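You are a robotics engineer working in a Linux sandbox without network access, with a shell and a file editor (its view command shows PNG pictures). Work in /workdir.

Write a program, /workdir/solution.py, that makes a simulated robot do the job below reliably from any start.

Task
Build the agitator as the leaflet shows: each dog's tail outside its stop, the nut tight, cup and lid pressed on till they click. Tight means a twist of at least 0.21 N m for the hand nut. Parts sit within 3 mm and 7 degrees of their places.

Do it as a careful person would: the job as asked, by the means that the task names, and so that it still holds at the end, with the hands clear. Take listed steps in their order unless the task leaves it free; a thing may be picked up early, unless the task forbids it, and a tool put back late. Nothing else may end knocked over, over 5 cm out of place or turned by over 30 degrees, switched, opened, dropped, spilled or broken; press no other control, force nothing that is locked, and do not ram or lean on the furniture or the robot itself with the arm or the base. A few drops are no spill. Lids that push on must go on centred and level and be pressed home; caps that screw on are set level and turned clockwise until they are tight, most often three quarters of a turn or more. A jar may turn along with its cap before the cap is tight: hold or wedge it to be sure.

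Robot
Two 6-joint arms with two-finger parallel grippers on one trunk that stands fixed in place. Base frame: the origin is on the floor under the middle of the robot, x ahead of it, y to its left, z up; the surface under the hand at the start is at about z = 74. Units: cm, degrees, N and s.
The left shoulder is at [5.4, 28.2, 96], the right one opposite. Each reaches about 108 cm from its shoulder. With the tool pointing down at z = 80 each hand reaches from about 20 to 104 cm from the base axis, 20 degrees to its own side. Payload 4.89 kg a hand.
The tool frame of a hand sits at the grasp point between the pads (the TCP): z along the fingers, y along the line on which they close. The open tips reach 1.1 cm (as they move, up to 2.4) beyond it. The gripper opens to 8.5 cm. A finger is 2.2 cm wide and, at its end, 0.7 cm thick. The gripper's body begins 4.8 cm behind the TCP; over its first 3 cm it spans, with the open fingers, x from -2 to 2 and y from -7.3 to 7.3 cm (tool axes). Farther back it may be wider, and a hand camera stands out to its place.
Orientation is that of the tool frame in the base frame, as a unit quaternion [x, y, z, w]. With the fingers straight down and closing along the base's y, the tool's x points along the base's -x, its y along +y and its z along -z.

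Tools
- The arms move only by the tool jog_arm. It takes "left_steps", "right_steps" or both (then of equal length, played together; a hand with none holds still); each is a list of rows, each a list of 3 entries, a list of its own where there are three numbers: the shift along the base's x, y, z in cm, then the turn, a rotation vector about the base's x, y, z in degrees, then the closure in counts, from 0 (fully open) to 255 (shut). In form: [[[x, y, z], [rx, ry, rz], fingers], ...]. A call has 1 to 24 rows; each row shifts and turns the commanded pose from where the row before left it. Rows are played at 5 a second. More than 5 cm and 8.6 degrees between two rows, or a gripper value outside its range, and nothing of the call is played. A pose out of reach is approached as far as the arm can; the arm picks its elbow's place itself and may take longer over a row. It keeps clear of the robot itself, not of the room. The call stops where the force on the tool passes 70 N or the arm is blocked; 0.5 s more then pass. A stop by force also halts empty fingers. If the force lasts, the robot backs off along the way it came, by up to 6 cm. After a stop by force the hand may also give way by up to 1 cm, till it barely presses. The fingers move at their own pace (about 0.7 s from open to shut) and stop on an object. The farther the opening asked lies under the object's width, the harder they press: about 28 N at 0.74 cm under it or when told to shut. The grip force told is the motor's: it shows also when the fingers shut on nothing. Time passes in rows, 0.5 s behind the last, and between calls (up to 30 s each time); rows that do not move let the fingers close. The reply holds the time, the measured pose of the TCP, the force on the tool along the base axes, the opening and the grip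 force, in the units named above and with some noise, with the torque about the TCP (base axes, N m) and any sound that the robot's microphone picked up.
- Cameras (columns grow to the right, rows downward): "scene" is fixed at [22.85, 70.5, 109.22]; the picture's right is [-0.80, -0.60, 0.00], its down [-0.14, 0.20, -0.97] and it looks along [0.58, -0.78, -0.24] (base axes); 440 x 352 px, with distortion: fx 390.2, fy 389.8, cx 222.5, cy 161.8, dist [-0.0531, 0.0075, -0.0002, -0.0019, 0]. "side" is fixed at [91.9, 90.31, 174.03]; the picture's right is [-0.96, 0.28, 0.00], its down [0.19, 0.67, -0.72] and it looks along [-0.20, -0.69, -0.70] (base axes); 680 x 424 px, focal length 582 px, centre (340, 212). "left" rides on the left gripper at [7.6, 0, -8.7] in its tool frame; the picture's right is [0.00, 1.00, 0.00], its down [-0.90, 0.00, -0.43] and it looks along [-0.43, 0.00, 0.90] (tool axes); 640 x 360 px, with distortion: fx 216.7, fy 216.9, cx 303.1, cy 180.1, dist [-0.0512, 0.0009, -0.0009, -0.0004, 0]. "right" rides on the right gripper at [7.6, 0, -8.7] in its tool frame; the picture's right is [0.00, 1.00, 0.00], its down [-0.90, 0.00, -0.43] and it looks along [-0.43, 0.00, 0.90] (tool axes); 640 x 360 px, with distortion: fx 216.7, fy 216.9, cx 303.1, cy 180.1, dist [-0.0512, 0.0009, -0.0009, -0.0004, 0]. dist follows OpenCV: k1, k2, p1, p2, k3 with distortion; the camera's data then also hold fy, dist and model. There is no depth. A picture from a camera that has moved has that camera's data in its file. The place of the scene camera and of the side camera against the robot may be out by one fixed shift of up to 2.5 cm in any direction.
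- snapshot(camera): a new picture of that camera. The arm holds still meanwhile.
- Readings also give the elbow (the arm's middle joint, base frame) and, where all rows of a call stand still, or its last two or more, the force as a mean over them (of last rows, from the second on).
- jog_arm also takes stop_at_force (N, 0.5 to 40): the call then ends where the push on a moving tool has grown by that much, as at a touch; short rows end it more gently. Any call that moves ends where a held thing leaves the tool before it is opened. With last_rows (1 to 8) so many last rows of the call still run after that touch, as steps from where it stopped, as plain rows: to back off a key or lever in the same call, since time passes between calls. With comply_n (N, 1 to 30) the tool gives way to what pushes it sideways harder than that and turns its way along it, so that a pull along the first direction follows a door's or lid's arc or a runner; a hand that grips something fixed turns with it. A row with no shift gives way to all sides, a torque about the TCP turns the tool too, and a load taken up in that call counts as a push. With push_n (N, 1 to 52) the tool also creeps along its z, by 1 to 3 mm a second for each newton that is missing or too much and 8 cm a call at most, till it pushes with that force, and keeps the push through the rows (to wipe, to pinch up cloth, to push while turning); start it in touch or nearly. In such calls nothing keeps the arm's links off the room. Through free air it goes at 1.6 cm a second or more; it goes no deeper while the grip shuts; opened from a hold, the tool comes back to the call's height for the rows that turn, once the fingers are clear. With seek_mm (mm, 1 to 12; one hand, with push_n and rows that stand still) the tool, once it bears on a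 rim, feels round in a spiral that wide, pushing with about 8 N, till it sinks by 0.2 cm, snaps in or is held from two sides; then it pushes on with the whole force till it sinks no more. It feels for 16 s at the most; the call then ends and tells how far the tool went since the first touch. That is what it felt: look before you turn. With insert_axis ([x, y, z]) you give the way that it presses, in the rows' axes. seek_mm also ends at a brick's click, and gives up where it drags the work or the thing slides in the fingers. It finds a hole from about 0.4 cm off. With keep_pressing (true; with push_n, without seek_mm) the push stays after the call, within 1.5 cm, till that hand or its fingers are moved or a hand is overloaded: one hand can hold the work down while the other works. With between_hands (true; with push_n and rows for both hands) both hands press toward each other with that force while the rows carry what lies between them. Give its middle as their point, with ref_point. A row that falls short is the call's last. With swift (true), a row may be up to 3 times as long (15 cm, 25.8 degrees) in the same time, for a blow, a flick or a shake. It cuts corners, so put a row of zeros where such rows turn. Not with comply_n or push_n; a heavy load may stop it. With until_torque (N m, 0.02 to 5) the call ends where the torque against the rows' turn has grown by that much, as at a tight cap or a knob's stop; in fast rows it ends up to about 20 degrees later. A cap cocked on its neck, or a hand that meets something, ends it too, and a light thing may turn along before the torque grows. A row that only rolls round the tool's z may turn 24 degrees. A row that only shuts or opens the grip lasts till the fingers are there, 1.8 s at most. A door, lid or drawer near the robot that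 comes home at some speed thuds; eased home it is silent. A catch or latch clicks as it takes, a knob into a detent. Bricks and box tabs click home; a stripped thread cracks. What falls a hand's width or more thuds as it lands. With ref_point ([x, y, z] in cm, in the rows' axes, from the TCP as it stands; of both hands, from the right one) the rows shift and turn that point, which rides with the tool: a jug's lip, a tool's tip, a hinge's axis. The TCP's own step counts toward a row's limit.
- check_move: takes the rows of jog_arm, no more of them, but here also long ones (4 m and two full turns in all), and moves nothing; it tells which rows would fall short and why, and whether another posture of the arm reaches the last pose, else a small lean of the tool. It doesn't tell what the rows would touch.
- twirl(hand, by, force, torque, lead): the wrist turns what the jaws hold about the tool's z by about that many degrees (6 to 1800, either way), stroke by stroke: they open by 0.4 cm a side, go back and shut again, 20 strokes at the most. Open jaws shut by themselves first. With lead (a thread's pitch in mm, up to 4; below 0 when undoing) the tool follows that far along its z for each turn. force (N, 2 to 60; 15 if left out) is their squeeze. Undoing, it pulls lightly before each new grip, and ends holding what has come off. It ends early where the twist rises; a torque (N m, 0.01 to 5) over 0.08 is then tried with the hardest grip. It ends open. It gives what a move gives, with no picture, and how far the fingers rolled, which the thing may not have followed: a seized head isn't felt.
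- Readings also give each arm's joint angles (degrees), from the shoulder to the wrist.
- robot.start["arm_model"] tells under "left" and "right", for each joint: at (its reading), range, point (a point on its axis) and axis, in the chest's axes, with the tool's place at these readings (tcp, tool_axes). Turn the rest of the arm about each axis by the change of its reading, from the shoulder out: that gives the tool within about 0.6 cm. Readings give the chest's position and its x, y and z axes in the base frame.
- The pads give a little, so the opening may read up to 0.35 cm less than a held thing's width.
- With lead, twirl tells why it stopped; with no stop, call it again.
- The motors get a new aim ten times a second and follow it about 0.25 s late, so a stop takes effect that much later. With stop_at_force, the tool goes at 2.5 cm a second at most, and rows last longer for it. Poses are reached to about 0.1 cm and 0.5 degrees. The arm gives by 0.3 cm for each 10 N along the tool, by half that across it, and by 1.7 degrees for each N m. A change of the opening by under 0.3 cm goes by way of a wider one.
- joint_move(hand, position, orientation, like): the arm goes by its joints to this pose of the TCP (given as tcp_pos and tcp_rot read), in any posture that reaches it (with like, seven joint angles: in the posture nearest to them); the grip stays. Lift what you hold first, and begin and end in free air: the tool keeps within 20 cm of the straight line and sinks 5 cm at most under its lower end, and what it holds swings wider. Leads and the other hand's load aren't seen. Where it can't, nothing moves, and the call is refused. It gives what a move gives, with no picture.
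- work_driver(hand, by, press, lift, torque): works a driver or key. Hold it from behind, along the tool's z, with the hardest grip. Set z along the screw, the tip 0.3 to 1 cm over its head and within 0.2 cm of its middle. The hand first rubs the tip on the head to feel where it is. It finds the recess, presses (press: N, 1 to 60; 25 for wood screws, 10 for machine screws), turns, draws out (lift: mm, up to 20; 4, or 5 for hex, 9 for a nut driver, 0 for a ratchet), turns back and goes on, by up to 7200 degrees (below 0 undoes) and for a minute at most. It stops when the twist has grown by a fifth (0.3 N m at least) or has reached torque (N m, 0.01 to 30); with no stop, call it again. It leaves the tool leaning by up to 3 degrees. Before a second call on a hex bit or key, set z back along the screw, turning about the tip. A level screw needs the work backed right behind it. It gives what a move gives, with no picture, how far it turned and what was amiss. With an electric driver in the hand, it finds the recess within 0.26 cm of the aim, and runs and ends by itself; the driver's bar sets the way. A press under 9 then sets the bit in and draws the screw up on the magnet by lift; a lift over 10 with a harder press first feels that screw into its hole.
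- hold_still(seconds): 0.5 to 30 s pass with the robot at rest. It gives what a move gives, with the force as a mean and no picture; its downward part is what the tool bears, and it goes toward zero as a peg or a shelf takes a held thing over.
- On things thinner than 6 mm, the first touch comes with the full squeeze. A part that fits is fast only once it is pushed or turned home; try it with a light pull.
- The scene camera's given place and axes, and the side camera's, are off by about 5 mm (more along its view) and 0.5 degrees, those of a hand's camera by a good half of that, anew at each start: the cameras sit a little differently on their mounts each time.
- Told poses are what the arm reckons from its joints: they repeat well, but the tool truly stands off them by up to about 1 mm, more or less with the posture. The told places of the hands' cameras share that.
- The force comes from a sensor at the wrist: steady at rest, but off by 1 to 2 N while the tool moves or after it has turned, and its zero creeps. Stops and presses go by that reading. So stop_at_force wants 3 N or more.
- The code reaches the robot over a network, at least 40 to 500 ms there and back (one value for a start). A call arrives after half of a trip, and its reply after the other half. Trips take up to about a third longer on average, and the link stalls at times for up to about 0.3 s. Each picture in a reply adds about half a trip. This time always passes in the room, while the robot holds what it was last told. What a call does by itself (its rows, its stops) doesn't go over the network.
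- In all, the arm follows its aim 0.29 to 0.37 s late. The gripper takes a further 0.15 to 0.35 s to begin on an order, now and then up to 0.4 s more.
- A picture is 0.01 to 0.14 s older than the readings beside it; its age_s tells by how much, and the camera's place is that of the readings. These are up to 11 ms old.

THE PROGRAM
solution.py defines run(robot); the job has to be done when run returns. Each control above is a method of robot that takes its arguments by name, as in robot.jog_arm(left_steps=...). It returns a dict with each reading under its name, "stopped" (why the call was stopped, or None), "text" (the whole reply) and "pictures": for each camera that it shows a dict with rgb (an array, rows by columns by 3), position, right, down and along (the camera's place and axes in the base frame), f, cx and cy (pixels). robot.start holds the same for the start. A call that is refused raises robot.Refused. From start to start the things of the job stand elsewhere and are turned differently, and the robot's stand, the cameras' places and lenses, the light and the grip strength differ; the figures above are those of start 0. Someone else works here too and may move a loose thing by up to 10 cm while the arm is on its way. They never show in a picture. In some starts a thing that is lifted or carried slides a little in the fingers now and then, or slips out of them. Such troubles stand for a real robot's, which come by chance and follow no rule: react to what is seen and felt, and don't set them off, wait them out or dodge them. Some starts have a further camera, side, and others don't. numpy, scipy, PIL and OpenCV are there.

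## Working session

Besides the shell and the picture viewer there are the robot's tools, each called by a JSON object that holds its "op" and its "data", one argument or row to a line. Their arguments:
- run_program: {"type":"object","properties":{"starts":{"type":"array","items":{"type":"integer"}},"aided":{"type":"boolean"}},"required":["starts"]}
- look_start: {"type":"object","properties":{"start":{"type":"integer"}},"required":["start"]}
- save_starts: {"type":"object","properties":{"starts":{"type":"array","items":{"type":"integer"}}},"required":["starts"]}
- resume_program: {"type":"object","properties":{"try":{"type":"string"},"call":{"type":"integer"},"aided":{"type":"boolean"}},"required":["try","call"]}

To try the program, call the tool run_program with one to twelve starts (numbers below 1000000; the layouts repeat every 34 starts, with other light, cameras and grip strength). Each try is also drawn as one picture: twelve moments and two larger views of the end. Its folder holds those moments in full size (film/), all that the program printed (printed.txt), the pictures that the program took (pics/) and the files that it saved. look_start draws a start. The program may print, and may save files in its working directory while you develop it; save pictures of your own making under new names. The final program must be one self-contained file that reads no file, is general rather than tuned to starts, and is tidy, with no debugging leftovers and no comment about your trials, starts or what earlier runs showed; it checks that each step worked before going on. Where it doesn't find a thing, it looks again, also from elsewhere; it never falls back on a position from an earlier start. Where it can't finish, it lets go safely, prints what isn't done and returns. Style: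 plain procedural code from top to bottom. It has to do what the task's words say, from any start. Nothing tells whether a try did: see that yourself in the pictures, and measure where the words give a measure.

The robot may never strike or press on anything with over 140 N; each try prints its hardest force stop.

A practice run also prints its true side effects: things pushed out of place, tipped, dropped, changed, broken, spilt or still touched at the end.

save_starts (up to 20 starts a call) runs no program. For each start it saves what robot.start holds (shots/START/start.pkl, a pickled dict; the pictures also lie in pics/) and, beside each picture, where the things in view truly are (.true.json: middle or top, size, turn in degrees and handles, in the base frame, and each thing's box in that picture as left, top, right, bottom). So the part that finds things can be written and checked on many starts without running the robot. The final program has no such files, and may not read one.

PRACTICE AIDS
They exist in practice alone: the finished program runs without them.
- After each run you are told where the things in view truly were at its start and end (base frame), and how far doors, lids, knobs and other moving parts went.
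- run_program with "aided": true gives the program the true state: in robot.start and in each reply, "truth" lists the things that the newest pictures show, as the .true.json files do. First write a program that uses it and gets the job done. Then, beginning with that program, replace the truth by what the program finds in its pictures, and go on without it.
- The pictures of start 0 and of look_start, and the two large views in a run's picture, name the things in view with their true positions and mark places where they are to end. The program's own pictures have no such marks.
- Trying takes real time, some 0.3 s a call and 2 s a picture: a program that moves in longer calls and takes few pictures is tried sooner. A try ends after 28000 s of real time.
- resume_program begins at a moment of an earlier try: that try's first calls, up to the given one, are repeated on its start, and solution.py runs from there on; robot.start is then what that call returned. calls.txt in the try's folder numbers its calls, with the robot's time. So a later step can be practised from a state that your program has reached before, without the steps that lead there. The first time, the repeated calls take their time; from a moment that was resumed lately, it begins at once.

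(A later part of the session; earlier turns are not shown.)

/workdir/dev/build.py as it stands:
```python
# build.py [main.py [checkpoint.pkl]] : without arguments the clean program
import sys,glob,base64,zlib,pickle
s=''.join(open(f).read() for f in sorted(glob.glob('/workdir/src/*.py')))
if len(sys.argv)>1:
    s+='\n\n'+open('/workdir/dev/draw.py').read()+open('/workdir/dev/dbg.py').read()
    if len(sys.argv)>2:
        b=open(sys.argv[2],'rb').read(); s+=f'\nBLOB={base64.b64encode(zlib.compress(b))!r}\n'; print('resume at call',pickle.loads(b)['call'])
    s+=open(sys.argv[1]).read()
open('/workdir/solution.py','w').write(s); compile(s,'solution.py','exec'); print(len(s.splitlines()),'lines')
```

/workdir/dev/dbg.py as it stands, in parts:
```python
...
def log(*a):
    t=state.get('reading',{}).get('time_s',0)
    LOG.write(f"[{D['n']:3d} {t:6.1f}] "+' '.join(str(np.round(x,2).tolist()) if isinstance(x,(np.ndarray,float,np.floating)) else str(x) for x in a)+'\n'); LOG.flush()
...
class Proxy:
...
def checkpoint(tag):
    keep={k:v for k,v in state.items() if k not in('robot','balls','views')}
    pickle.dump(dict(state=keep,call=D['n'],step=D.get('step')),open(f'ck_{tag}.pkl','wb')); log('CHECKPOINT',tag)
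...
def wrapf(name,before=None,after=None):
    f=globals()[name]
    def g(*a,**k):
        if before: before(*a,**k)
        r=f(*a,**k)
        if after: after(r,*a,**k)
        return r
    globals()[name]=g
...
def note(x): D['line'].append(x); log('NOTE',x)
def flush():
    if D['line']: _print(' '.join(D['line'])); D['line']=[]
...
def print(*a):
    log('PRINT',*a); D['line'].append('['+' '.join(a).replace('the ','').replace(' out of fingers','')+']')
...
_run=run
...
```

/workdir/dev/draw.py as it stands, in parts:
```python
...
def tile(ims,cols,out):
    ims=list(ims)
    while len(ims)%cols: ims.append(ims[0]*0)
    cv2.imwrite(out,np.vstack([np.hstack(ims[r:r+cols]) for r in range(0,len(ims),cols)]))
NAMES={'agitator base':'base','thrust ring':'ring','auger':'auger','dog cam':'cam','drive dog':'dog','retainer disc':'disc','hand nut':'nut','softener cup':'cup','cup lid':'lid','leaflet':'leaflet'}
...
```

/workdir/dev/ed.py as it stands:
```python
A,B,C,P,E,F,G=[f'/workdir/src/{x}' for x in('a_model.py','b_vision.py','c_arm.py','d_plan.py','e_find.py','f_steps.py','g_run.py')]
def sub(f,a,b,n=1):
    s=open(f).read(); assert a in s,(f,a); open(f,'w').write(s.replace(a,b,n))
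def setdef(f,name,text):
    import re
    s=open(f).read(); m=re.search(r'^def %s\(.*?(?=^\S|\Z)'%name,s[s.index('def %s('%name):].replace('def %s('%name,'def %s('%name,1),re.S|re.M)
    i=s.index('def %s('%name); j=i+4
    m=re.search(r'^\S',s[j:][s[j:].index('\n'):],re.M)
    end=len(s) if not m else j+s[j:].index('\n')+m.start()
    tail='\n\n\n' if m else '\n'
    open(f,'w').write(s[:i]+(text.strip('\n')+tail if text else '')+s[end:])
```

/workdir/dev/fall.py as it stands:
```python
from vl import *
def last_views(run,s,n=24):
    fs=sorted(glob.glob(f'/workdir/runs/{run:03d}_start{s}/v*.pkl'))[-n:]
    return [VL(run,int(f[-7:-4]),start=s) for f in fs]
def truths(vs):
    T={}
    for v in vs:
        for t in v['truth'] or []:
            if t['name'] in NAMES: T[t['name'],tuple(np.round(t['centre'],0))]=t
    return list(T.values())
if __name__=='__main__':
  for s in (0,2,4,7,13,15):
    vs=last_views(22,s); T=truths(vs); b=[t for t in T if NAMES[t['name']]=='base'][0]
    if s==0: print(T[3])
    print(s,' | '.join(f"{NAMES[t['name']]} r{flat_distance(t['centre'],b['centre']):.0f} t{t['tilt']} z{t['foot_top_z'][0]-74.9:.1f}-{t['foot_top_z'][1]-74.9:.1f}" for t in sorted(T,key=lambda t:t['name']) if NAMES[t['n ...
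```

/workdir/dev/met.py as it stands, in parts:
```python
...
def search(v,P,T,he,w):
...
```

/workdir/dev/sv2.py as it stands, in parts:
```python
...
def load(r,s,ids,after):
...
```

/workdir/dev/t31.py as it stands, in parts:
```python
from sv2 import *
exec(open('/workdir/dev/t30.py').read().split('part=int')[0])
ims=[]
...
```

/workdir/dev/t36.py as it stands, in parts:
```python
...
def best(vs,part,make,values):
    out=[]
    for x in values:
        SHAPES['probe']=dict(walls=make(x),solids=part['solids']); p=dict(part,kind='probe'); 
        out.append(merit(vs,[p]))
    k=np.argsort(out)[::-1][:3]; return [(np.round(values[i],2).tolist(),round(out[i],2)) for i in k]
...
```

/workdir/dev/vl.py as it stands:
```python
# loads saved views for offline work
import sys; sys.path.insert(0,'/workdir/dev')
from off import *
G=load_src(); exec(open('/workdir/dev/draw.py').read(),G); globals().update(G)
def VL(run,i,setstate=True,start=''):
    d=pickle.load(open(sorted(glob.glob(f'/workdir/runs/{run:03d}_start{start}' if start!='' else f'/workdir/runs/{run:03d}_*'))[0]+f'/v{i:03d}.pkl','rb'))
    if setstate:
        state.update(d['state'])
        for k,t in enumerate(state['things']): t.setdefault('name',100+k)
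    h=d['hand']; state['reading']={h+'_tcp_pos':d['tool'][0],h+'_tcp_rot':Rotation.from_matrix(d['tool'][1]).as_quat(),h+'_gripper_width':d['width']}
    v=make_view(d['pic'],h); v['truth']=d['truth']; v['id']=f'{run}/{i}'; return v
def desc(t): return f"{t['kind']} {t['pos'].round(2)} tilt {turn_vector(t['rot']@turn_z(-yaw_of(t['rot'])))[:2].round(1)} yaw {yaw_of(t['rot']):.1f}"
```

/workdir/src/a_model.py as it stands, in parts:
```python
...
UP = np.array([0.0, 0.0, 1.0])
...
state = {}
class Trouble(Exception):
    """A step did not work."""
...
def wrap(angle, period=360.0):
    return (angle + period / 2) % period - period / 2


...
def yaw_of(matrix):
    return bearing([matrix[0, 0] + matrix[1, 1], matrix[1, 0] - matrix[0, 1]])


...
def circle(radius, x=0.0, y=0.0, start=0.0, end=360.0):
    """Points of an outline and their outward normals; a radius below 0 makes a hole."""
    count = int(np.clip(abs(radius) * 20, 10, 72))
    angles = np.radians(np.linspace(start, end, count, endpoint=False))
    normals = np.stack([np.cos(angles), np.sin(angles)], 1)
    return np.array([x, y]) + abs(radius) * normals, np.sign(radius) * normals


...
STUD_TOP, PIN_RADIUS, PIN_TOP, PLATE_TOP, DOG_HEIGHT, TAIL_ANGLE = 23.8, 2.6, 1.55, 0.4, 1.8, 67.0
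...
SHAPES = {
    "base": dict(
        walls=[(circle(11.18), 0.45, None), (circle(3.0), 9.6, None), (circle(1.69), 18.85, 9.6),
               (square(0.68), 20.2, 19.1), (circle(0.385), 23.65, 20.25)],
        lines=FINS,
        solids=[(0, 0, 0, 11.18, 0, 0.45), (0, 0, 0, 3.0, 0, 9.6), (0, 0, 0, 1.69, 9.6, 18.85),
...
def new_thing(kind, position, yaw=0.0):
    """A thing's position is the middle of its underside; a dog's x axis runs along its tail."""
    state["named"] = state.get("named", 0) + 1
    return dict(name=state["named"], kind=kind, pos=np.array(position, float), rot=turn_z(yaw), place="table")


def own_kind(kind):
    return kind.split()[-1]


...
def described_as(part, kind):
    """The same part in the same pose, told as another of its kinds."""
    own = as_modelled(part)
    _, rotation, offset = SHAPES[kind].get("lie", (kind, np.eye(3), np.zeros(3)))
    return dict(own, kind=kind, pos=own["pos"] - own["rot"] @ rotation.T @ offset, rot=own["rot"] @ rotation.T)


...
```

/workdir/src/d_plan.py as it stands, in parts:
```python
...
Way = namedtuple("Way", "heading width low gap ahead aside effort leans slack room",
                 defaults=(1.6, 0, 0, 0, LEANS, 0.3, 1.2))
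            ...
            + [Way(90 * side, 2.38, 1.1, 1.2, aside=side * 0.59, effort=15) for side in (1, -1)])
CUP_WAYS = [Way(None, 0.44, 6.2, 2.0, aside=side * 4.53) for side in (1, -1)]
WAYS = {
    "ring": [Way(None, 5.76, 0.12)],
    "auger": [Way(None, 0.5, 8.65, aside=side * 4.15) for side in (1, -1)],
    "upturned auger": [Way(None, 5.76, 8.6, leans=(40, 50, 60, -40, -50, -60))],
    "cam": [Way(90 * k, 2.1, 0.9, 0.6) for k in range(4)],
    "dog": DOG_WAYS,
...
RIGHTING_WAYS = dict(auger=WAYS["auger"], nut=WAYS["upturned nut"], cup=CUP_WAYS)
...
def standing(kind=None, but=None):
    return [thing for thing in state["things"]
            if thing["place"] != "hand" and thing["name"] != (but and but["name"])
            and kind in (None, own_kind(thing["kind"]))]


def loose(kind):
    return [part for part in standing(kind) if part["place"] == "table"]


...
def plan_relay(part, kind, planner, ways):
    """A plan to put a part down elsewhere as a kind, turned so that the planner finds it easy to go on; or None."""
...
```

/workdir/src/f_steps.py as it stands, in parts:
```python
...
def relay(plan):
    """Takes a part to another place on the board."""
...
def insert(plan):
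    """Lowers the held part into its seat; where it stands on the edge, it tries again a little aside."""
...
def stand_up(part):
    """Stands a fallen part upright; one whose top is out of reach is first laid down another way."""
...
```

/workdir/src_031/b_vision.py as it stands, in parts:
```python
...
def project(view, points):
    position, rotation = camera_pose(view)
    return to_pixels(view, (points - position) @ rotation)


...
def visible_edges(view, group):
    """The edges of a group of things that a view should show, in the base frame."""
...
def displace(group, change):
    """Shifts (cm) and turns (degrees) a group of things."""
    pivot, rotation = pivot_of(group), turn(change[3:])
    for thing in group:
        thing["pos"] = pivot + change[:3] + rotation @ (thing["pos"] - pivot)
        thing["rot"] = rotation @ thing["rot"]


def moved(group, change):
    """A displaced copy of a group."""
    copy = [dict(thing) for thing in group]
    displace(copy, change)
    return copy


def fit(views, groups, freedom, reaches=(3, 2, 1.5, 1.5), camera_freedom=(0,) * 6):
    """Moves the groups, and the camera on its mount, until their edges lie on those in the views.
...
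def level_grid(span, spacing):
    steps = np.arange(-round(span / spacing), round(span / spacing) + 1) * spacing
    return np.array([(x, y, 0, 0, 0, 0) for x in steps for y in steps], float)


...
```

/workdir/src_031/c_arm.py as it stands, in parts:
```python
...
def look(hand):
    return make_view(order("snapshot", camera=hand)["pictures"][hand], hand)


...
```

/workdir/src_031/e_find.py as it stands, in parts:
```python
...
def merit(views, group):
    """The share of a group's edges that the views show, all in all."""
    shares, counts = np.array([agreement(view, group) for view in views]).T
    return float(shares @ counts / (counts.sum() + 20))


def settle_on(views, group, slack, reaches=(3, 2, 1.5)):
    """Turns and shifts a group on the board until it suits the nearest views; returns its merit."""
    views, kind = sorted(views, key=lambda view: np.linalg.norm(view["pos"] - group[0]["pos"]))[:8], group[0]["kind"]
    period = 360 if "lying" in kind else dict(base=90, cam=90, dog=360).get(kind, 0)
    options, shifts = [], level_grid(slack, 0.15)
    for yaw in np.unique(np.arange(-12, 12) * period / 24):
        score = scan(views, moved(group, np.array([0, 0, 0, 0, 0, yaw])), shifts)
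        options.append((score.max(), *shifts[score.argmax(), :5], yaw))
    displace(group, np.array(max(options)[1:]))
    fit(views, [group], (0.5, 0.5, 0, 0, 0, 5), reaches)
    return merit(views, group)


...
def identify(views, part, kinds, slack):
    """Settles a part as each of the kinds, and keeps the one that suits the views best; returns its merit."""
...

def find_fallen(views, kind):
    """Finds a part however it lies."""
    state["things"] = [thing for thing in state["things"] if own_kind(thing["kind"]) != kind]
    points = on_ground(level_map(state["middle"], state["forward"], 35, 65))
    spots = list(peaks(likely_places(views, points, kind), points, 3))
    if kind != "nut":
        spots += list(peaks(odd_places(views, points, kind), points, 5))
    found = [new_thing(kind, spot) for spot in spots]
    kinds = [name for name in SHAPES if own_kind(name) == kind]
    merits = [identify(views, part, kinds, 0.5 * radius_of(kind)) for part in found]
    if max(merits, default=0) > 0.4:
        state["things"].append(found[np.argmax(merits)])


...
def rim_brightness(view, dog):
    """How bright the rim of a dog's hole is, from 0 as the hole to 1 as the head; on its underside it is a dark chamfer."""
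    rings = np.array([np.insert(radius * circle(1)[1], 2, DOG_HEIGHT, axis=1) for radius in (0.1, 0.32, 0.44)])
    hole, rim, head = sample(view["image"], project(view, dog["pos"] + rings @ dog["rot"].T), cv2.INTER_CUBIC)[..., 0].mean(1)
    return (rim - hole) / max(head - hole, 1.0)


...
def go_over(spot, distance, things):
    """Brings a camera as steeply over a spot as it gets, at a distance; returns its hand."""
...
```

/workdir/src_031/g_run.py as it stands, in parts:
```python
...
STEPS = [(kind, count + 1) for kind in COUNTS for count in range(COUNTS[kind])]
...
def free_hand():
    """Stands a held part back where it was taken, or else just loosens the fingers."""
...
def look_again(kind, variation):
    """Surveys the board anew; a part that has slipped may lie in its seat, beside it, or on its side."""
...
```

```bash
cd /workdir; cat > /tmp/e1.py <<'EOF'
import sys; sys.path.insert(0,'/workdir/dev')
from ed import *
sub(P,'CUP_WAYS = [Way(None, 0.44, 6.2, 2.0, aside=side * 4.53) for side in (1, -1)]','CUP_WAYS = [Way(None, 0.62, 6.2, 1.82, aside=side * 4.53) for side in (1, -1)]')
sub(E,'''    options, shifts = [], level_grid(slack, 0.15)
    for yaw in np.unique(np.arange(-12, 12) * period / 24):
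''','''    options, shifts = [], level_grid(slack, 0.15)
    for yaw in np.unique(period * np.linspace(-0.5, 0.5, 48 if len(views) == 1 else 24, endpoint=False)):
''')
setdef(E,'inspect','''
def inspect(part):
    """Looks at a dog or the nut from close by, to see how it lies."""
    kind = own_kind(part["kind"])
    view = look(go_over(part["pos"] + DOG_HEIGHT * UP, 12, standing()))
    if identify([view], part, [kind, "lying " + kind] + ["upturned nut"] * (kind == "nut"), 1.5) < 0.35:
        raise Trouble(f"the {kind} is not where it was")
    if part["kind"] == "dog" and rim_brightness(view, part) < 0.73:
        part["kind"] = "upturned dog"
    part["inspected"] = True
''')
sub(G,'''        find_fallen(views, kind)
''','''        find_fallen(views, kind)
    if kind == "nut" and loose(kind):
        inspect(loose(kind)[0])
''')
EOF
python /tmp/e1.py; cd dev; cat > t51.py <<'EOF'
from fall import *
import os
# upright nuts in close views: which kind wins?
n=0
for d in sorted(glob.glob('/workdir/runs/028_start*'))[:12]+['/workdir/runs/031_start13']:
    L=open(d+'/log.txt').read().split('\n'); ids=[int(l.split('fit ')[1].split()[0]) for l in L if ' nut table by' in l][:2]
    if '031' in d: ids=[30]
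    run,s=os.path.basename(d).split('_start')
    for i in ids:
        v=VL(int(run),i,start=s); nut=[t for t in state['things'] if own_kind(t['kind'])=='nut'][0]
        print(s,i,np.linalg.norm(v['pos']-nut['pos']).round(1),[round(identify([v],dict(nut),[k],1.5),2) for k in ('nut','upturned nut','lying nut')],end=' | ')
    print()
for s,i in ((4,30),(7,30),(2,45),(2,72)):
    v=VL(31,i,start=s); nut=[t for t in state['things'] if own_kind(t['kind'])=='nut'][0]
    print(identify([v],nut,['nut','upturned nut','lying nut'],1.5),desc(nut))
EOF
time python t51.py
```

```text
124 64 17.6 [0.51, 0.31, 0.32] | 124 65 14.8 [0.36, 0.2, 0.25] | 
125 64 16.9 [0.33, 0.2, 0.21] | 125 65 14.3 [0.36, 0.22, 0.24] | 
126 66 16.3 [0.51, 0.25, 0.26] | 126 67 14.1 [0.39, 0.26, 0.16] | 
127 80 17.6 [0.55, 0.35, 0.32] | 127 81 14.7 [0.45, 0.23, 0.25] | 
128 81 18.3 [0.57, 0.34, 0.28] | 128 82 15.2 [0.49, 0.24, 0.34] | 
129 78 17.8 [0.51, 0.32, 0.25] | 129 79 14.9 [0.5, 0.25, 0.29] | 
130 67 18.8 [0.51, 0.31, 0.34] | 130 68 15.4 [0.49, 0.31, 0.23] | 
131 64 18.5 [0.53, 0.32, 0.26] | 131 65 15.2 [0.39, 0.19, 0.25] | 
132 92 18.3 [0.49, 0.33, 0.25] | 132 93 15.1 [0.39, 0.21, 0.23] | 
133 78 18.2 [0.52, 0.29, 0.26] | 133 79 15.0 [0.39, 0.19, 0.28] | 
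134 90 18.8 [0.43, 0.32, 0.23] | 134 91 15.3 [0.34, 0.2, 0.17] | 
135 78 17.3 [0.39, 0.2, 0.22] | 135 79 14.5 [0.42, 0.23, 0.24] | 
13 30 13.6 [0.1, 0.15, 0.17] | 
0.5587391511154985 lying nut [66.34 18.75 74.85] tilt [0. 0.] yaw 56.6
0.5118431574982352 lying nut [70.73 16.33 74.89] tilt [0. 0.] yaw 66.7
0.5870244625370202 lying nut [66.5   9.13 74.99] tilt [0. 0.] yaw 33.6
0.6117302397032103 upturned nut [66.46 12.38 74.99] tilt [0. 0.] yaw 0.0
real	0m7.462s
user	0m7.376s
sys	0m0.148s
```

```bash
cd /workdir/dev; cat > t49.py <<'EOF'
from fall import *
ims=[]
def crop(v,c,h,size=300):
    u=project(v,c[None])[0]; x,y=u.astype(int); im=np.pad(v['lens']['rgb'],((60,60),(60,60),(0,0)))[y+60-h:y+60+h,x+60-h:x+60+h,::-1].astype(np.float32)
    im=(255*np.clip(im/np.percentile(im,99.5),0,1)**.5).astype(np.uint8)
    return cv2.resize(im,(size,size),interpolation=cv2.INTER_CUBIC),lambda p:((project(v,p)-[x-h,y-h]+.5)*size/2/h-.5)
for r,s,i in ((28,124,65),(28,125,65),(28,134,91),(28,129,79),(31,13,30)):
    v=VL(r,i,start=s); nut=[t for t in state['things'] if own_kind(t['kind'])=='nut'][0]; t=[t for t in v['truth'] if t['name']=='hand nut'][0]
    p=dict(nut); print(desc(p),t['centre'],identify([v],p,['nut'],1.5),desc(p))
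    im,pr=crop(v,np.array(t['centre']),36); im2=im.copy()
    for a in pr(visible_edges(v,[p])[0]): cv2.circle(im2,tuple(int(round(x)) for x in a),1,(0,0,255),-1)
    ims.append(np.vstack([im,im2]))
tile(ims,5,'/tmp/up.png')
EOF
python t49.py
```

```text
nut [86.85 24.51 74.87] tilt [0. 0.] yaw -0.0 [86.9, 24.6, 75.7] 0.3597121475601502 nut [86.93 24.53 74.87] tilt [0. 0.] yaw -0.0
nut [98.77 25.74 74.91] tilt [0. 0.] yaw -0.0 [98.9, 25.8, 75.7] 0.35520063857826634 nut [98.76 25.74 74.91] tilt [0. 0.] yaw 0.0
nut [28.29 82.75 74.92] tilt [0. 0.] yaw 0.0 [28.3, 82.6, 75.7] 0.3430256959498 nut [28.24 82.73 74.92] tilt [0. 0.] yaw -0.0
nut [72.14 19.49 74.9 ] tilt [0. 0.] yaw -0.0 [72.2, 19.4, 75.7] 0.5023176365007499 nut [72.17 19.54 74.9 ] tilt [0. 0.] yaw -0.0
lying nut [67.03 14.63 74.91] tilt [0. 0.] yaw 60.0 [66.5, 12.0, 75.7] 0.10009558300185518 nut [66.79 13.05 74.91] tilt [0. 0.] yaw -0.0
```

View /tmp/up.png

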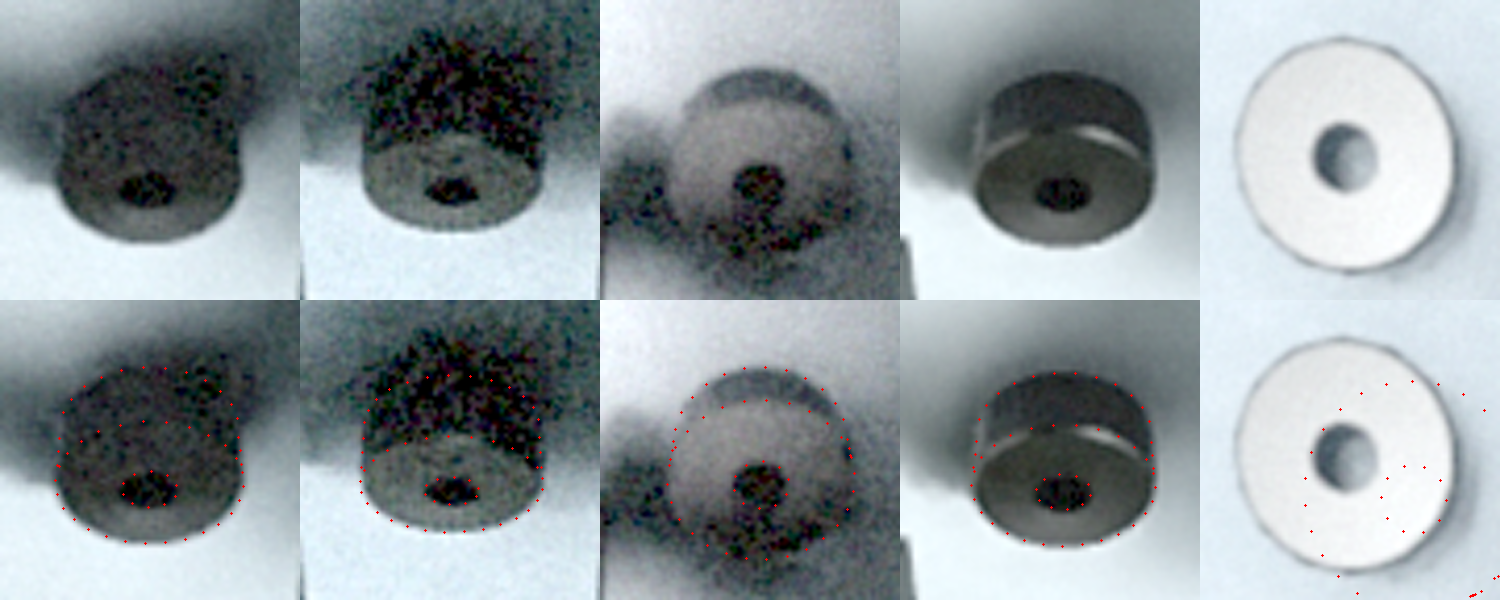

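```bash
cd /workdir; cat > /tmp/e1.py <<'EOF'
import sys; sys.path.insert(0,'/workdir/dev')
from ed import *
sub(G,'''    if kind == "nut" and loose(kind):
        inspect(loose(kind)[0])
''','''    for part in loose(kind):
        if part["kind"] == "lying nut":
            inspect(part)
''')
EOF
python /tmp/e1.py; cat > dev/x8.py <<'EOF'
import random
def true_of(kind,views):
    return ','.join({f"t{t['tilt']}" for v in views for t in v['truth'] or [] if NAMES.get(t['name'])==kind})
def anywhere(parts): return dict(cost=random.uniform(0,30))
def lay(kind,final):
    part=loose(kind)[0]
    relay(plan_relay(part,'lying '+kind,anywhere,RIGHTING_WAYS[kind]))
    if final.startswith('up'):
        inspect(part)
        part.update(described_as(part,final))
        relay(plan_relay(part,final,anywhere,WAYS[final]))
wrapf('survey',None,lambda r,v:D.update(views=r))
def run(robot):
    random.seed(int(robot.start['left_tcp_pos'][0]*100))
    STEPS[:]=STEPS[:2]
    try:
        D['truth']=robot.start.get('truth'); _run(Proxy(robot))
        for kind,final in CASES:
            note(f"| {D['n']}:{final}")
            try:
                if final!=kind: lay(kind,final)
            except Trouble as t: print(str(t))
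            for attempt in range(1,5):
                try:
                    free_hand(); look_again(kind,attempt); note("true "+true_of(kind,D['views']))
                    if not loose(kind): continue
                    if loose(kind)[0]['kind']==kind: break
                    checkpoint(f"{final.replace(' ','_')}{attempt}"); stand_up(loose(kind)[0]); note('STOOD')
                except Trouble as t: print(str(t))
            flush()
    finally: flush()
CASES=[('nut','lying nut'),('nut','upturned nut'),('cup','lying cup')]
EOF
python dev/build.py dev/x8.py
```

```text
2062 lines
```

{"op": "run_program", "data": {
  "starts": [2,4,7,13],
  "aided": true
}}

```text
start 2: the program ran to its end; ended at 950 s after 395 calls; force stops 0; side effects: none; picture: runs/032_start2/film.png
truly, at the start (base frame, cm): agitator base middle [78.7, -6.3, 86.8], turned -91.0 degrees; thrust ring middle [79.9, 36.0, 75.3], turned 143.0 degrees; auger middle [78.6, 16.9, 79.7], turned 37.0 degrees; dog cam middle [69.6, -29.5, 75.7], turned 37.0 degrees; drive dog middle [59.7, -37.3, 75.8], turned -21.0 degrees; drive dog middle [61.1, -31.4, 75.8], turned 44.0 degrees; drive dog middle [68.1, -37.5, 75.8], turned 136.0 degrees; drive dog middle [89.5, -24.0, 75.8], turned 157.0 degrees; retainer disc middle [64.6, 23.5, 76.0], turned -76.0 degrees; hand nut middle [80.8, 27.1, 75.7], turned -25.0 degrees; softener cup middle [66.4, -47.5, 79.1], turned 75.0 degrees; cup lid middle [82.6, -43.8, 76.1], turned 11.0 degrees
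truly, at the end (base frame, cm): agitator base middle [78.7, -6.3, 86.8], turned -91.0 degrees; thrust ring middle [78.6, -6.3, 84.8], turned 117.0 degrees; auger middle [78.6, -6.3, 90.1], turned 27.0 degrees; dog cam middle [69.6, -29.5, 75.7], turned 37.0 degrees; drive dog middle [59.7, -37.3, 75.8], turned -21.0 degrees; drive dog middle [61.1, -31.4, 75.8], turned 44.0 degrees; drive dog middle [68.1, -37.5, 75.8], turned 136.0 degrees; drive dog middle [89.5, -24.0, 75.8], turned 157.0 degrees; retainer disc middle [64.6, 23.5, 76.0], turned -76.0 degrees; hand nut middle [63.5, -18.6, 75.7], turned -41.0 degrees; softener cup middle [69.4, 9.0, 79.1], turned -124.0 degrees; cup lid middle [82.6, -43.8, 76.1], turned 11.0 degrees; agitator kit board middle [86.7, -6.5, 74.9], turned -91.0 degrees; leaflet middle [103.2, -29.4, 88.2], turned -91.0 degrees
| 0:ring S0@4 t-0.08 l40/24 [ring: ring is not where it was] S1@40 l40/24 x1 -0.60 m0.53 | 87:auger l20/6 x1 -0.04 m0.79 [The agitator is built.] | 110:lying nut l40/26R S1@124 ODD{('nut',(66.6,12.3,76.2)):90} F:lying nut0.52 il0.48(90) true t90 l40/27R STOOD S2@166 ODD{('nut',(63.3,-23.5,75.7)):180} F:nut0.53 true t180
| 191:upturned nut l40/27R il0.35(90) l40/30R S1@223 F:nut0.64 true t0
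| 248:lying cup r-30/14R S1@261 ODD{('cup',(81.8,15.7,79.7)):90} m0.10! F:lying cup0.69 true t90 l-30/38R l35/25R STOOD S2@317 ODD{('cup',(69.4,9.1,79.1)):180} F:upturned cup0.56 true t180 l35/33R l30/17R STOOD S3@370 F:cup0.64 true t0

start 4: the program ran to its end; ended at 838 s after 351 calls; force stops 0; side effects: none; picture: runs/032_start4/film.png
truly, at the start (base frame, cm): agitator base middle [80.8, 0.5, 86.8], turned -90.0 degrees; thrust ring middle [69.8, 19.1, 75.3], turned -90.0 degrees; auger middle [86.9, 20.8, 79.7], turned 26.0 degrees; dog cam middle [74.6, -23.0, 75.7], turned 34.0 degrees; drive dog middle [63.7, -37.9, 75.8], turned 42.0 degrees; drive dog middle [62.7, -14.9, 75.8], turned -14.0 degrees; drive dog middle [85.8, -30.0, 75.8], turned -122.0 degrees; drive dog middle [68.0, -35.6, 75.8], turned 0.0 degrees; retainer disc middle [87.0, 35.2, 76.0], turned -43.0 degrees; hand nut middle [75.1, 39.0, 75.7], turned -123.0 degrees; softener cup middle [86.7, -20.0, 79.1], turned -90.0 degrees; cup lid middle [80.3, -41.9, 76.1], turned 174.0 degrees
truly, at the end (base frame, cm): agitator base middle [80.8, 0.5, 86.8], turned -90.0 degrees; thrust ring middle [80.8, 0.6, 84.8], turned -95.0 degrees; auger middle [80.8, 0.6, 90.1], turned 14.0 degrees; dog cam middle [74.6, -23.0, 75.7], turned 34.0 degrees; drive dog middle [63.7, -37.9, 75.8], turned 42.0 degrees; drive dog middle [62.7, -14.9, 75.8], turned -14.0 degrees; drive dog middle [85.8, -30.0, 75.8], turned -122.0 degrees; drive dog middle [68.0, -35.6, 75.8], turned 0.0 degrees; retainer disc middle [87.0, 35.2, 76.0], turned -43.0 degrees; hand nut middle [65.7, 11.6, 75.7], turned 108.0 degrees; softener cup middle [69.0, 37.6, 79.1], turned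 -172.0 degrees; cup lid middle [80.3, -41.9, 76.1], turned 174.0 degrees; agitator kit board middle [88.8, 0.5, 74.9], turned -90.0 degrees; leaflet middle [105.8, -22.0, 88.2], turned -90.0 degrees
| 0:ring S0@4 t-0.17 l40/24 x1 -0.49 m0.50 | 54:auger l20/6 x1 -0.03 m0.79 [The agitator is built.] | 78:lying nut l40/27R S1@91 ODD{('nut',(65.8,37.6,76.2)):90} F:lying nut0.60 il0.37(90) true t90 l40/29R STOOD S2@135 ODD{('nut',(65.6,37.7,75.7)):180} F:nut0.53 true t180
| 160:upturned nut l40/26R il0.49(90) l40/27R S1@191 ODD{('nut',(65.7,11.6,75.7)):180} F:nut0.51 true t180
| 216:lying cup r-30/16R S1@230 ODD{('nut',(65.7,11.6,75.7)):180,('cup',(74.6,37.6,79.6)):90} m0.06! F:lying cup0.59 true t90 l30/19R STOOD S2@273 ODD{('nut',(65.7,11.6,75.7)):180,('cup',(69.0,37.8,79.1)):180} F:upturned cup0.61 true t180 l30/27R l30/18R STOOD S3@326 ODD{('nut',(65.7,11.6,75.7)):180} F:cup0.68 true t0

start 7: the program ran to its end; ended at 958 s after 395 calls; force stops 0; side effects: none; picture: runs/032_start7/film.png
truly, at the start (base frame, cm): agitator base middle [83.8, -1.8, 86.8], turned -90.0 degrees; thrust ring middle [82.5, 36.1, 75.3], turned 147.0 degrees; auger middle [85.8, 23.8, 79.7], turned 93.0 degrees; dog cam middle [72.4, -42.3, 75.7], turned -73.0 degrees; drive dog middle [72.2, -21.7, 75.8], turned 140.0 degrees; drive dog middle [66.0, -20.0, 75.8], turned 9.0 degrees; drive dog middle [83.6, -45.3, 75.8], turned 117.0 degrees; drive dog middle [74.9, -30.8, 75.8], turned -68.0 degrees; retainer disc middle [70.0, 35.6, 76.0], turned -33.0 degrees; hand nut middle [75.7, 24.1, 75.7], turned -176.0 degrees; softener cup middle [89.8, -22.3, 79.1], turned -90.0 degrees; cup lid middle [89.2, -35.3, 76.1], turned -90.0 degrees
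truly, at the end (base frame, cm): agitator base middle [83.8, -1.8, 86.8], turned -90.0 degrees; thrust ring middle [83.7, -1.8, 84.8], turned 173.0 degrees; auger middle [83.7, -1.8, 90.1], turned 73.0 degrees; dog cam middle [72.4, -42.3, 75.7], turned -73.0 degrees; drive dog middle [72.2, -21.7, 75.8], turned 140.0 degrees; drive dog middle [66.0, -20.0, 75.8], turned 9.0 degrees; drive dog middle [83.6, -45.3, 75.8], turned 117.0 degrees; drive dog middle [74.9, -30.8, 75.8], turned -68.0 degrees; retainer disc middle [70.0, 35.6, 76.0], turned -33.0 degrees; hand nut middle [68.9, -34.4, 75.7], turned -127.0 degrees; softener cup middle [73.1, 13.5, 79.1], turned -98.0 degrees; cup lid middle [89.2, -35.3, 76.1], turned -90.0 degrees; agitator kit board middle [91.8, -1.8, 74.9], turned -90.0 degrees; leaflet middle [108.8, -24.3, 88.2], turned -90.0 degrees
| 0:ring S0@4 t-0.06 l40/25 x1 -0.43 m0.52 | 55:auger l25/8 [auger: auger is not where it was] S1@60 F:auger0.78 l25/8 x1 -0.04 m0.77 [The agitator is built.] | 108:lying nut l40/47R S1@121 ODD{('nut',(81.0,33.3,76.2)):90} F:lying nut0.68 il0.39(90) true t90 l40/44R STOOD S2@165 ODD{('nut',(69.0,-27.5,75.7)):180} F:nut0.55 true t180
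| 190:upturned nut r40/28R il0.43(90) r40/35R S1@222 ODD{('nut',(68.9,-34.4,75.7)):180} F:nut0.59 true t180
| 248:lying cup r-30/19R S1@261 ODD{('nut',(68.9,-34.4,75.7)):180,('cup',(86.6,22.3,79.6)):90} m0.06! F:lying cup0.70 true t90 l-30/37R r40/30R STOOD S2@318 ODD{('nut',(68.9,-34.4,75.7)):180,('cup',(83.0,-21.8,79.1)):180} F:upturned cup0.61 true t180 r35/33R l-30/20R STOOD S3@370 ODD{('nut',(68.9,-34.4,75.7)):180} F:cup0.70 true t0

start 13: the program ran to its end; ended at 725 s after 285 calls; force stops 0; side effects: none; picture: runs/032_start13/film.png
truly, at the start (base frame, cm): agitator base middle [81.4, 2.2, 86.8], turned -91.0 degrees; thrust ring middle [70.0, 35.9, 75.3], turned 134.0 degrees; auger middle [92.2, 26.1, 79.7], turned -25.0 degrees; dog cam middle [68.1, -28.9, 75.7], turned -172.0 degrees; drive dog middle [89.5, -27.8, 75.8], turned -29.0 degrees; drive dog middle [63.6, -5.9, 75.8], turned -143.0 degrees; drive dog middle [62.2, -20.1, 75.8], turned 28.0 degrees; drive dog middle [80.0, -30.7, 75.8], turned 126.0 degrees; retainer disc middle [90.1, 37.8, 76.0], turned -12.0 degrees; hand nut middle [79.0, 25.1, 75.7], turned -135.0 degrees; softener cup middle [80.0, -21.9, 79.1], turned 105.0 degrees; cup lid middle [85.9, -40.6, 76.1], turned -97.0 degrees; agitator kit board middle [89.4, 2.1, 74.9], turned -91.0 degrees
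truly, at the end (base frame, cm): agitator base middle [81.4, 2.2, 86.8], turned -91.0 degrees; thrust ring middle [81.3, 2.2, 84.8], turned 151.0 degrees; auger middle [81.4, 2.2, 90.1], turned -37.0 degrees; dog cam middle [68.1, -28.9, 75.7], turned -172.0 degrees; drive dog middle [89.5, -27.8, 75.8], turned -29.0 degrees; drive dog middle [63.6, -5.9, 75.8], turned -143.0 degrees; drive dog middle [62.2, -20.1, 75.8], turned 28.0 degrees; drive dog middle [80.0, -30.7, 75.8], turned 126.0 degrees; retainer disc middle [90.1, 37.8, 76.0], turned -12.0 degrees; hand nut middle [66.8, 19.7, 75.7], turned -158.0 degrees; softener cup middle [70.9, -13.3, 79.1], turned 88.0 degrees; cup lid middle [85.9, -40.6, 76.1], turned -97.0 degrees; leaflet middle [106.1, -20.8, 88.2], turned -91.0 degrees
| 0:ring S0@4 t-0.14 l40/26 x1 -0.49 m0.53 | 56:auger l20/6 x1 -0.07 m0.78 [The agitator is built.] | 81:lying nut l40/27R [nut slipped] S1@90 F:nut0.67 true t0
| 115:upturned nut r40/28R il0.49(90) [part is out of reach] S1@132 ODD{('nut',(69.4,-13.3,76.2)):90} F:lying nut0.54 il0.46(90) true t90 r40/36R STOOD S2@176 F:nut0.69 true t0
| 202:lying cup r-30/17R S1@216 ODD{('cup',(81.8,23.8,79.6)):90} m0.06! F:lying cup0.65 true t90 r-30/19R STOOD S2@259 F:cup0.67 true t0
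```

```bash
cd /workdir; grep -H "IDENT" runs/032_start*/log.txt | cut -c1-150; cd dev; cat > t49.py <<'EOF'
from fall import *
import re
ims=[]
def crop(v,c,h,size=190):
    u=project(v,c[None])[0]; x,y=u.astype(int); im=np.pad(v['lens']['rgb'],((60,60),(60,60),(0,0)))[y+60-h:y+60+h,x+60-h:x+60+h,::-1].astype(np.float32)
    im=(255*np.clip(im/np.percentile(im,99.5),0,1)**.6).astype(np.uint8)
    return cv2.resize(im,(size,size),interpolation=cv2.INTER_CUBIC),lambda p:((project(v,p)-[x-h,y-h]+.5)*size/2/h-.5)
for s in (2,4,7,13):
  for i in re.findall(r'IDENT (\d+)',open(f'/workdir/runs/032_start{s}/log.txt').read()):
    v=VL(32,int(i),start=s); nut=[t for t in state['things'] if own_kind(t['kind'])=='nut'][0]; t=[t for t in v['truth'] if t['name']=='hand nut'][0]
    p=dict(nut); r=identify([v],p,['lying nut'],1.5)
    q=moved([p],np.array([0,0,0,0,0,180.])); best=[]
    for d in np.arange(-.6,.61,.3):
        qq=moved(q,np.array([*(d*p['rot'][:,0]),0,0,0])); fit([v],[qq],(0.5,0.5,0,0,0,5)); best.append(merit([v],qq))
    print(s,i,round(r,2),'flipped',np.round(best,2))
    im,pr=crop(v,np.array(t['centre']),42); im2=im.copy()
    for a in pr(visible_edges(v,[p])[0]): cv2.circle(im2,tuple(int(round(x)) for x in a),1,(0,0,255),-1)
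    ims.append(np.vstack([im,im2]))
tile(ims,8,'/tmp/up.png')
EOF
python t49.py
```

```text
runs/032_start13/log.txt:[131  306.2] IDENT 044 lying nut 0.49 [69.31, -13.3, 74.92] 121 up [0.0, 0.0, 1.0]  err [-0.09, 0.0, 0.42] -0.0 tilt 90
runs/032_start13/log.txt:[162  390.1] IDENT 057 lying nut 0.46 [69.33, -13.27, 74.92] 121 up [0.0, 0.0, 1.0]  err [-0.07, 0.03, 0.42] -0.5 tilt 90
runs/032_start2/log.txt:[151  329.6] IDENT 056 lying nut 0.48 [66.81, 12.55, 74.98] -120 up [0.0, 0.0, 1.0]  err [0.21, 0.25, 0.48] 0.2 tilt 90
runs/032_start2/log.txt:[208  475.6] IDENT 073 lying nut 0.35 [74.16, 30.57, 74.98] 60 up [0.0, 0.0, 1.0]  err [-0.14, -0.13, 0.48] 0.6 tilt 90
runs/032_start4/log.txt:[119  258.3] IDENT 042 lying nut 0.37 [65.76, 37.38, 74.85] 90 up [0.0, 0.0, 1.0]  err [-0.04, -0.22, 0.55] 0.1 tilt 90
runs/032_start4/log.txt:[177  392.6] IDENT 059 lying nut 0.49 [66.18, 13.61, 74.85] 90 up [0.0, 0.0, 1.0]  err [-0.12, 0.11, 0.55] -0.3 tilt 90
runs/032_start7/log.txt:[150  340.6] IDENT 056 lying nut 0.39 [80.96, 33.75, 74.88] -89 up [0.0, 0.0, 1.0]  err [-0.04, 0.45, -0.02] -0.4 tilt 90
runs/032_start7/log.txt:[207  482.1] IDENT 073 lying nut 0.43 [69.47, -12.66, 74.88] 90 up [0.0, 0.0, 1.0]  err [-0.03, -0.06, 0.58] -0.6 tilt 90
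2 056 0.48 flipped [0.24 0.18 0.27 0.53 0.18]
2 073 0.35 flipped [0.3  0.16 0.24 0.4  0.25]
4 042 0.37 flipped [0.18 0.14 0.22 0.49 0.34]
4 059 0.49 flipped [0.27 0.11 0.24 0.4  0.39]
7 056 0.39 flipped [0.1  0.18 0.26 0.5  0.2 ]
7 073 0.43 flipped [0.19 0.15 0.27 0.32 0.3 ]
13 044 0.49 flipped [0.37 0.2  0.27 0.4  0.27]
13 057 0.46 flipped [0.28 0.15 0.26 0.38 0.25]
```

View /tmp/up.png

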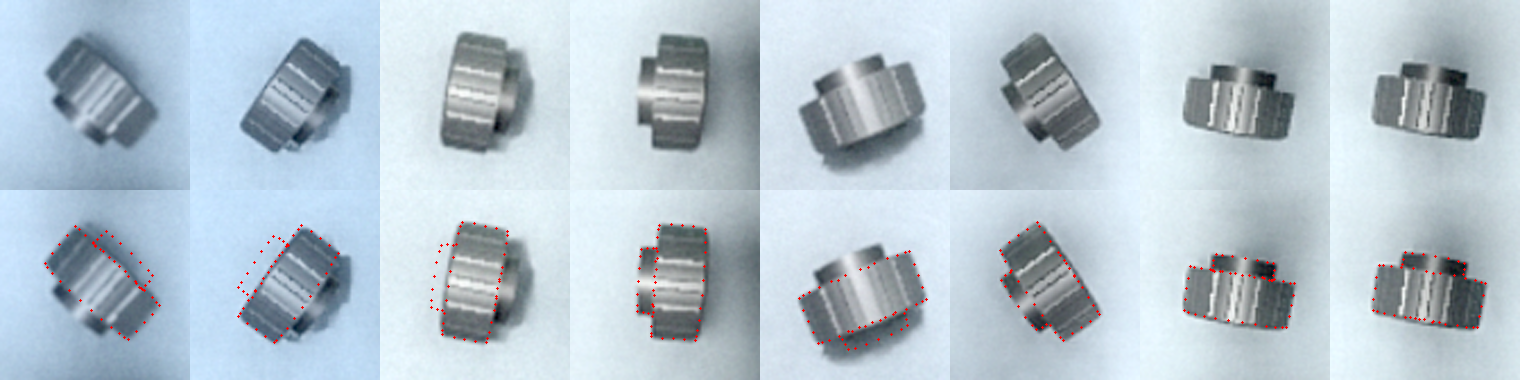

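```bash
cd /workdir; cat > /tmp/e1.py <<'EOF'
import sys; sys.path.insert(0,'/workdir/dev')
from ed import *
sub(E,'''    displace(group, np.array(max(options)[1:]))
    fit(views, [group], (0.5, 0.5, 0, 0, 0, 5), reaches)
    return merit(views, group)
''','''    starts = [max(options)]
    if "lying" in kind:
        starts.append(max(option for option in options if abs(wrap(option[-1] - starts[0][-1])) > 170))
    trials = [moved(group, np.array(start[1:])) for start in starts]
    for trial in trials:
        fit(views, [trial], (0.5, 0.5, 0, 0, 0, 5), reaches)
    for thing, found in zip(group, max(trials, key=lambda trial: merit(views, trial))):
        thing.update(found)
    return merit(views, group)
''')
EOF
python /tmp/e1.py; cd dev; python t49.py; cat > t52.py <<'EOF'
from fall import *
import re,sys
want=sys.argv[1]
variants=[0.0,None] if want=='nut' else [0.0]
for run in (31,32):
  for s in (2,4,7,13):
    L=open(f'/workdir/runs/{run:03d}_start{s}/log.txt').read().split('\n'); ids=[]; cur=[]
    for l in L:
        m=re.search(r'\] look (\d+)',l)
        if m: cur.append(int(m.group(1)))
        if re.search(r'NOTE S\d',l): cur=[]
        if 'NOTE F:' in l and want in l: ids.append((cur[:12],l.split('F:')[1],cur[-1]))
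    for cur,was,last in ids:
        views=[VL(run,i,start=s) for i in cur]
        nxt=pickle.load(open(f'/workdir/runs/{run:03d}_start{s}/v{cur[0]-1:03d}.pkl','rb'))['state']
        state['things']=[t for t in nxt['things'] if own_kind(t['kind'])!=want and t['place']!='hand']
        T=[t for v in views for t in v['truth'] if NAMES.get(t['name'])==want][-1]
        out=[]
        for var in variants:
            SHAPES['nut']['low_walls'][0]=(circle(0.8),0.4,var)
            r=[]
            for k in ([want,'upturned '+want] if T['tilt']!=90 else ['lying '+want]):
                p=new_thing(want,[*T['centre'][:2],75]); r.append(round(identify(views,p,[k],0.7),2))
                if T['tilt']==90:
                    q=moved([p],np.array([0,0,0,0,0,180.])); best=[]
                    for d in (-.3,0,.3):
                        qq=moved(q,np.array([*(d*p['rot'][:,0]),0,0,0])); fit(views,[qq],(0.5,0.5,0,0,0,5)); best.append(merit(sorted(views,key=lambda view: np.linalg.norm(view["pos"] - p["pos"]))[:8],qq))
                    r+=[round(max(best),2),round(yaw_of(p['rot'])),T['yaw']]
            out.append(r)
        print(run,s,cur[0],'t',T['tilt'],was,out)
EOF
(python t52.py nut > /tmp/n.txt &  python t52.py cup > /tmp/c.txt; wait); cat /tmp/n.txt /tmp/c.txt
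```

```text
2 056 0.52 flipped [0.14 0.12 0.28 0.48 0.2 ]
2 073 0.46 flipped [0.17 0.16 0.28 0.35 0.35]
4 042 0.5 flipped [0.28 0.2  0.25 0.37 0.36]
4 059 0.49 flipped [0.27 0.11 0.24 0.4  0.39]
7 056 0.5 flipped [0.16 0.13 0.28 0.4  0.24]
7 073 0.43 flipped [0.19 0.15 0.27 0.32 0.3 ]
13 044 0.49 flipped [0.37 0.2  0.27 0.4  0.27]
13 057 0.46 flipped [0.28 0.15 0.26 0.38 0.25]
31 2 46 t 90 lying nut0.54 [[0.55, 0.5, 33, -56.0], [0.55, 0.53, 33, -56.0]]
31 2 60 t 180 upturned nut0.60 [[0.54, 0.5], [0.54, 0.61]]
31 2 75 t 90 lying nut0.53 [[0.58, 0.52, 123, -146.0], [0.59, 0.55, -57, -146.0]]
31 2 89 t 90 lying nut0.51 [[0.52, 0.48, 125, -146.0], [0.51, 0.49, -56, -146.0]]
31 2 105 t 90 lying nut0.54 [[0.53, 0.49, 124, -146.0], [0.53, 0.52, -57, -146.0]]
31 2 119 t 90 lying nut0.53 [[0.5, 0.49, 125, -146.0], [0.52, 0.51, -58, -146.0]]
31 2 133 t 90 lying nut0.53 [[0.57, 0.52, 123, -146.0], [0.58, 0.54, -57, -146.0]]
31 2 147 t 90 lying nut0.52 [[0.51, 0.49, 124, -146.0], [0.51, 0.48, -57, -146.0]]
31 4 31 t 90 lying nut0.60 [[0.63, 0.54, 57, -33.0], [0.62, 0.61, -123, -33.0]]
31 4 45 t 90 lying nut0.57 [[0.59, 0.52, 57, -33.0], [0.58, 0.57, -123, -33.0]]
31 4 59 t 90 lying nut0.59 [[0.59, 0.55, 57, -33.0], [0.61, 0.58, -123, -33.0]]
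31 4 73 t 90 lying nut0.52 [[0.64, 0.41, 57, -33.0], [0.6, 0.46, 58, -33.0]]
31 4 89 t 90 lying nut0.59 [[0.63, 0.53, 57, -33.0], [0.61, 0.6, 58, -33.0]]
31 4 103 t 90 lying nut0.56 [[0.6, 0.51, 57, -33.0], [0.58, 0.57, -123, -33.0]]
31 4 117 t 90 lying nut0.59 [[0.58, 0.54, 57, -33.0], [0.59, 0.58, -123, -33.0]]
31 4 131 t 90 lying nut0.54 [[0.62, 0.44, 57, -33.0], [0.59, 0.47, 57, -33.0]]
31 7 31 t 90 lying nut0.59 [[0.64, 0.54, 66, 156.0], [0.64, 0.58, 66, 156.0]]
31 7 45 t 90 lying nut0.59 [[0.55, 0.52, 65, 156.0], [0.56, 0.54, -109, 156.0]]
31 7 59 t 90 lying nut0.57 [[0.56, 0.54, 65, 156.0], [0.57, 0.56, -116, 156.0]]
31 7 73 t 90 lying nut0.57 [[0.64, 0.41, 66, 156.0], [0.61, 0.43, 66, 156.0]]
31 7 89 t 90 lying nut0.56 [[0.62, 0.51, 65, 156.0], [0.6, 0.56, 66, 156.0]]
31 7 103 t 180 upturned nut0.62 [[0.59, 0.51], [0.59, 0.64]]
31 7 118 t 90 lying nut0.60 [[0.61, 0.55, -121, -33.0], [0.62, 0.62, -121, -33.0]]
31 7 132 t 90 lying nut0.56 [[0.57, 0.5, -122, -33.0], [0.58, 0.54, -122, -33.0]]
31 13 31 t 0 nut0.73 [[0.64, 0.36], [0.64, 0.49]]
31 13 47 t 90 lying nut0.62 [[0.57, 0.55, 58, -32.0], [0.58, 0.56, -120, -32.0]]
31 13 61 t 90 lying nut0.59 [[0.6, 0.49, 57, -32.0], [0.59, 0.54, 58, -32.0]]
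31 13 75 t 90 lying nut0.60 [[0.61, 0.57, 59, -32.0], [0.61, 0.6, -122, -32.0]]
31 13 89 t 90 lying nut0.59 [[0.56, 0.5, 57, -32.0], [0.56, 0.54, -122, -32.0]]
32 2 44 t 90 lying nut0.52 [[0.61, 0.52, 60, -30.0], [0.61, 0.57, 61, -30.0]]
32 2 59 t 180 nut0.53 [[0.59, 0.52], [0.59, 0.66]]
32 2 76 t 0 nut0.64 [[0.57, 0.44], [0.57, 0.57]]
32 4 30 t 90 lying nut0.60 [[0.59, 0.48, -89, -180.0], [0.58, 0.52, -89, -180.0]]
32 4 45 t 180 nut0.53 [[0.53, 0.5], [0.53, 0.59]]
32 4 62 t 180 nut0.51 [[0.55, 0.51], [0.55, 0.64]]
32 7 44 t 90 lying nut0.68 [[0.64, 0.61, -90, -179.0], [0.65, 0.61, -89, -179.0]]
32 7 59 t 180 nut0.55 [[0.6, 0.51], [0.6, 0.6]]
32 7 76 t 180 nut0.59 [[0.61, 0.57], [0.61, 0.66]]
32 13 30 t 0 nut0.67 [[0.61, 0.37], [0.61, 0.48]]
32 13 45 t 90 lying nut0.54 [[0.68, 0.57, 120, -149.0], [0.68, 0.63, 120, -149.0]]
32 13 60 t 0 nut0.69 [[0.63, 0.37], [0.63, 0.47]]
31 2 163 t 90 lying cup0.62 [[0.67, 0.67, -63, 27.0]]
31 2 177 t 0 cup0.61 [[0.66, 0.58]]
31 2 191 t 90 lying cup0.67 [[0.66, 0.65, 2, 92.0]]
31 2 207 t 90 lying cup0.62 [[0.66, 0.64, 91, 1.0]]
31 2 221 t 0 cup0.66 [[0.69, 0.59]]
31 4 147 t 90 lying cup0.61 [[0.68, 0.68, -148, -58.0]]
31 4 161 t 0 cup0.67 [[0.68, 0.6]]
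31 4 175 t 90 lying cup0.56 [[0.62, 0.61, -161, -71.0]]
31 4 191 t 90 lying cup0.55 [[0.63, 0.61, -122, 148.0]]
31 4 205 t 90 lying cup0.60 [[0.63, 0.63, -121, 149.0]]
31 4 219 t 0 cup0.60 [[0.61, 0.51]]
31 7 148 t 90 lying cup0.66 [[0.71, 0.7, 32, -58.0]]
31 7 164 t 90 lying cup0.65 [[0.66, 0.62, -92, -2.0]]
31 7 178 t 0 cup0.70 [[0.69, 0.59]]
31 7 192 t 0 cup0.73 [[0.75, 0.64]]
31 13 105 t 90 lying cup0.60 [[0.66, 0.66, -88, -178.0]]
31 13 119 t 90 lying cup0.61 [[0.67, 0.66, 91, -179.0]]
31 13 133 t 0 cup0.68 [[0.67, 0.58]]
31 13 147 t 90 lying cup0.67 [[0.73, 0.71, -59, 30.0]]
31 13 163 t 90 lying cup0.63 [[0.68, 0.68, -61, 29.0]]
31 13 177 t 90 lying cup0.62 [[0.66, 0.65, 120, 30.0]]
31 13 191 t 0 cup0.63 [[0.67, 0.57]]
32 2 90 t 90 lying cup0.69 [[0.74, 0.74, 2, 92.0]]
32 2 107 t 180 upturned cup0.56 [[0.5, 0.57]]
32 2 123 t 0 cup0.64 [[0.69, 0.6]]
32 4 76 t 90 lying cup0.59 [[0.64, 0.62, 62, 152.0]]
32 4 91 t 180 upturned cup0.61 [[0.55, 0.62]]
32 4 107 t 0 cup0.68 [[0.7, 0.63]]
32 7 90 t 90 lying cup0.70 [[0.71, 0.7, 2, 92.0]]
32 7 107 t 180 upturned cup0.61 [[0.54, 0.61]]
32 7 123 t 0 cup0.70 [[0.7, 0.61]]
32 13 74 t 90 lying cup0.65 [[0.67, 0.67, 53, -36.0]]
32 13 89 t 0 cup0.67 [[0.7, 0.6]]
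```

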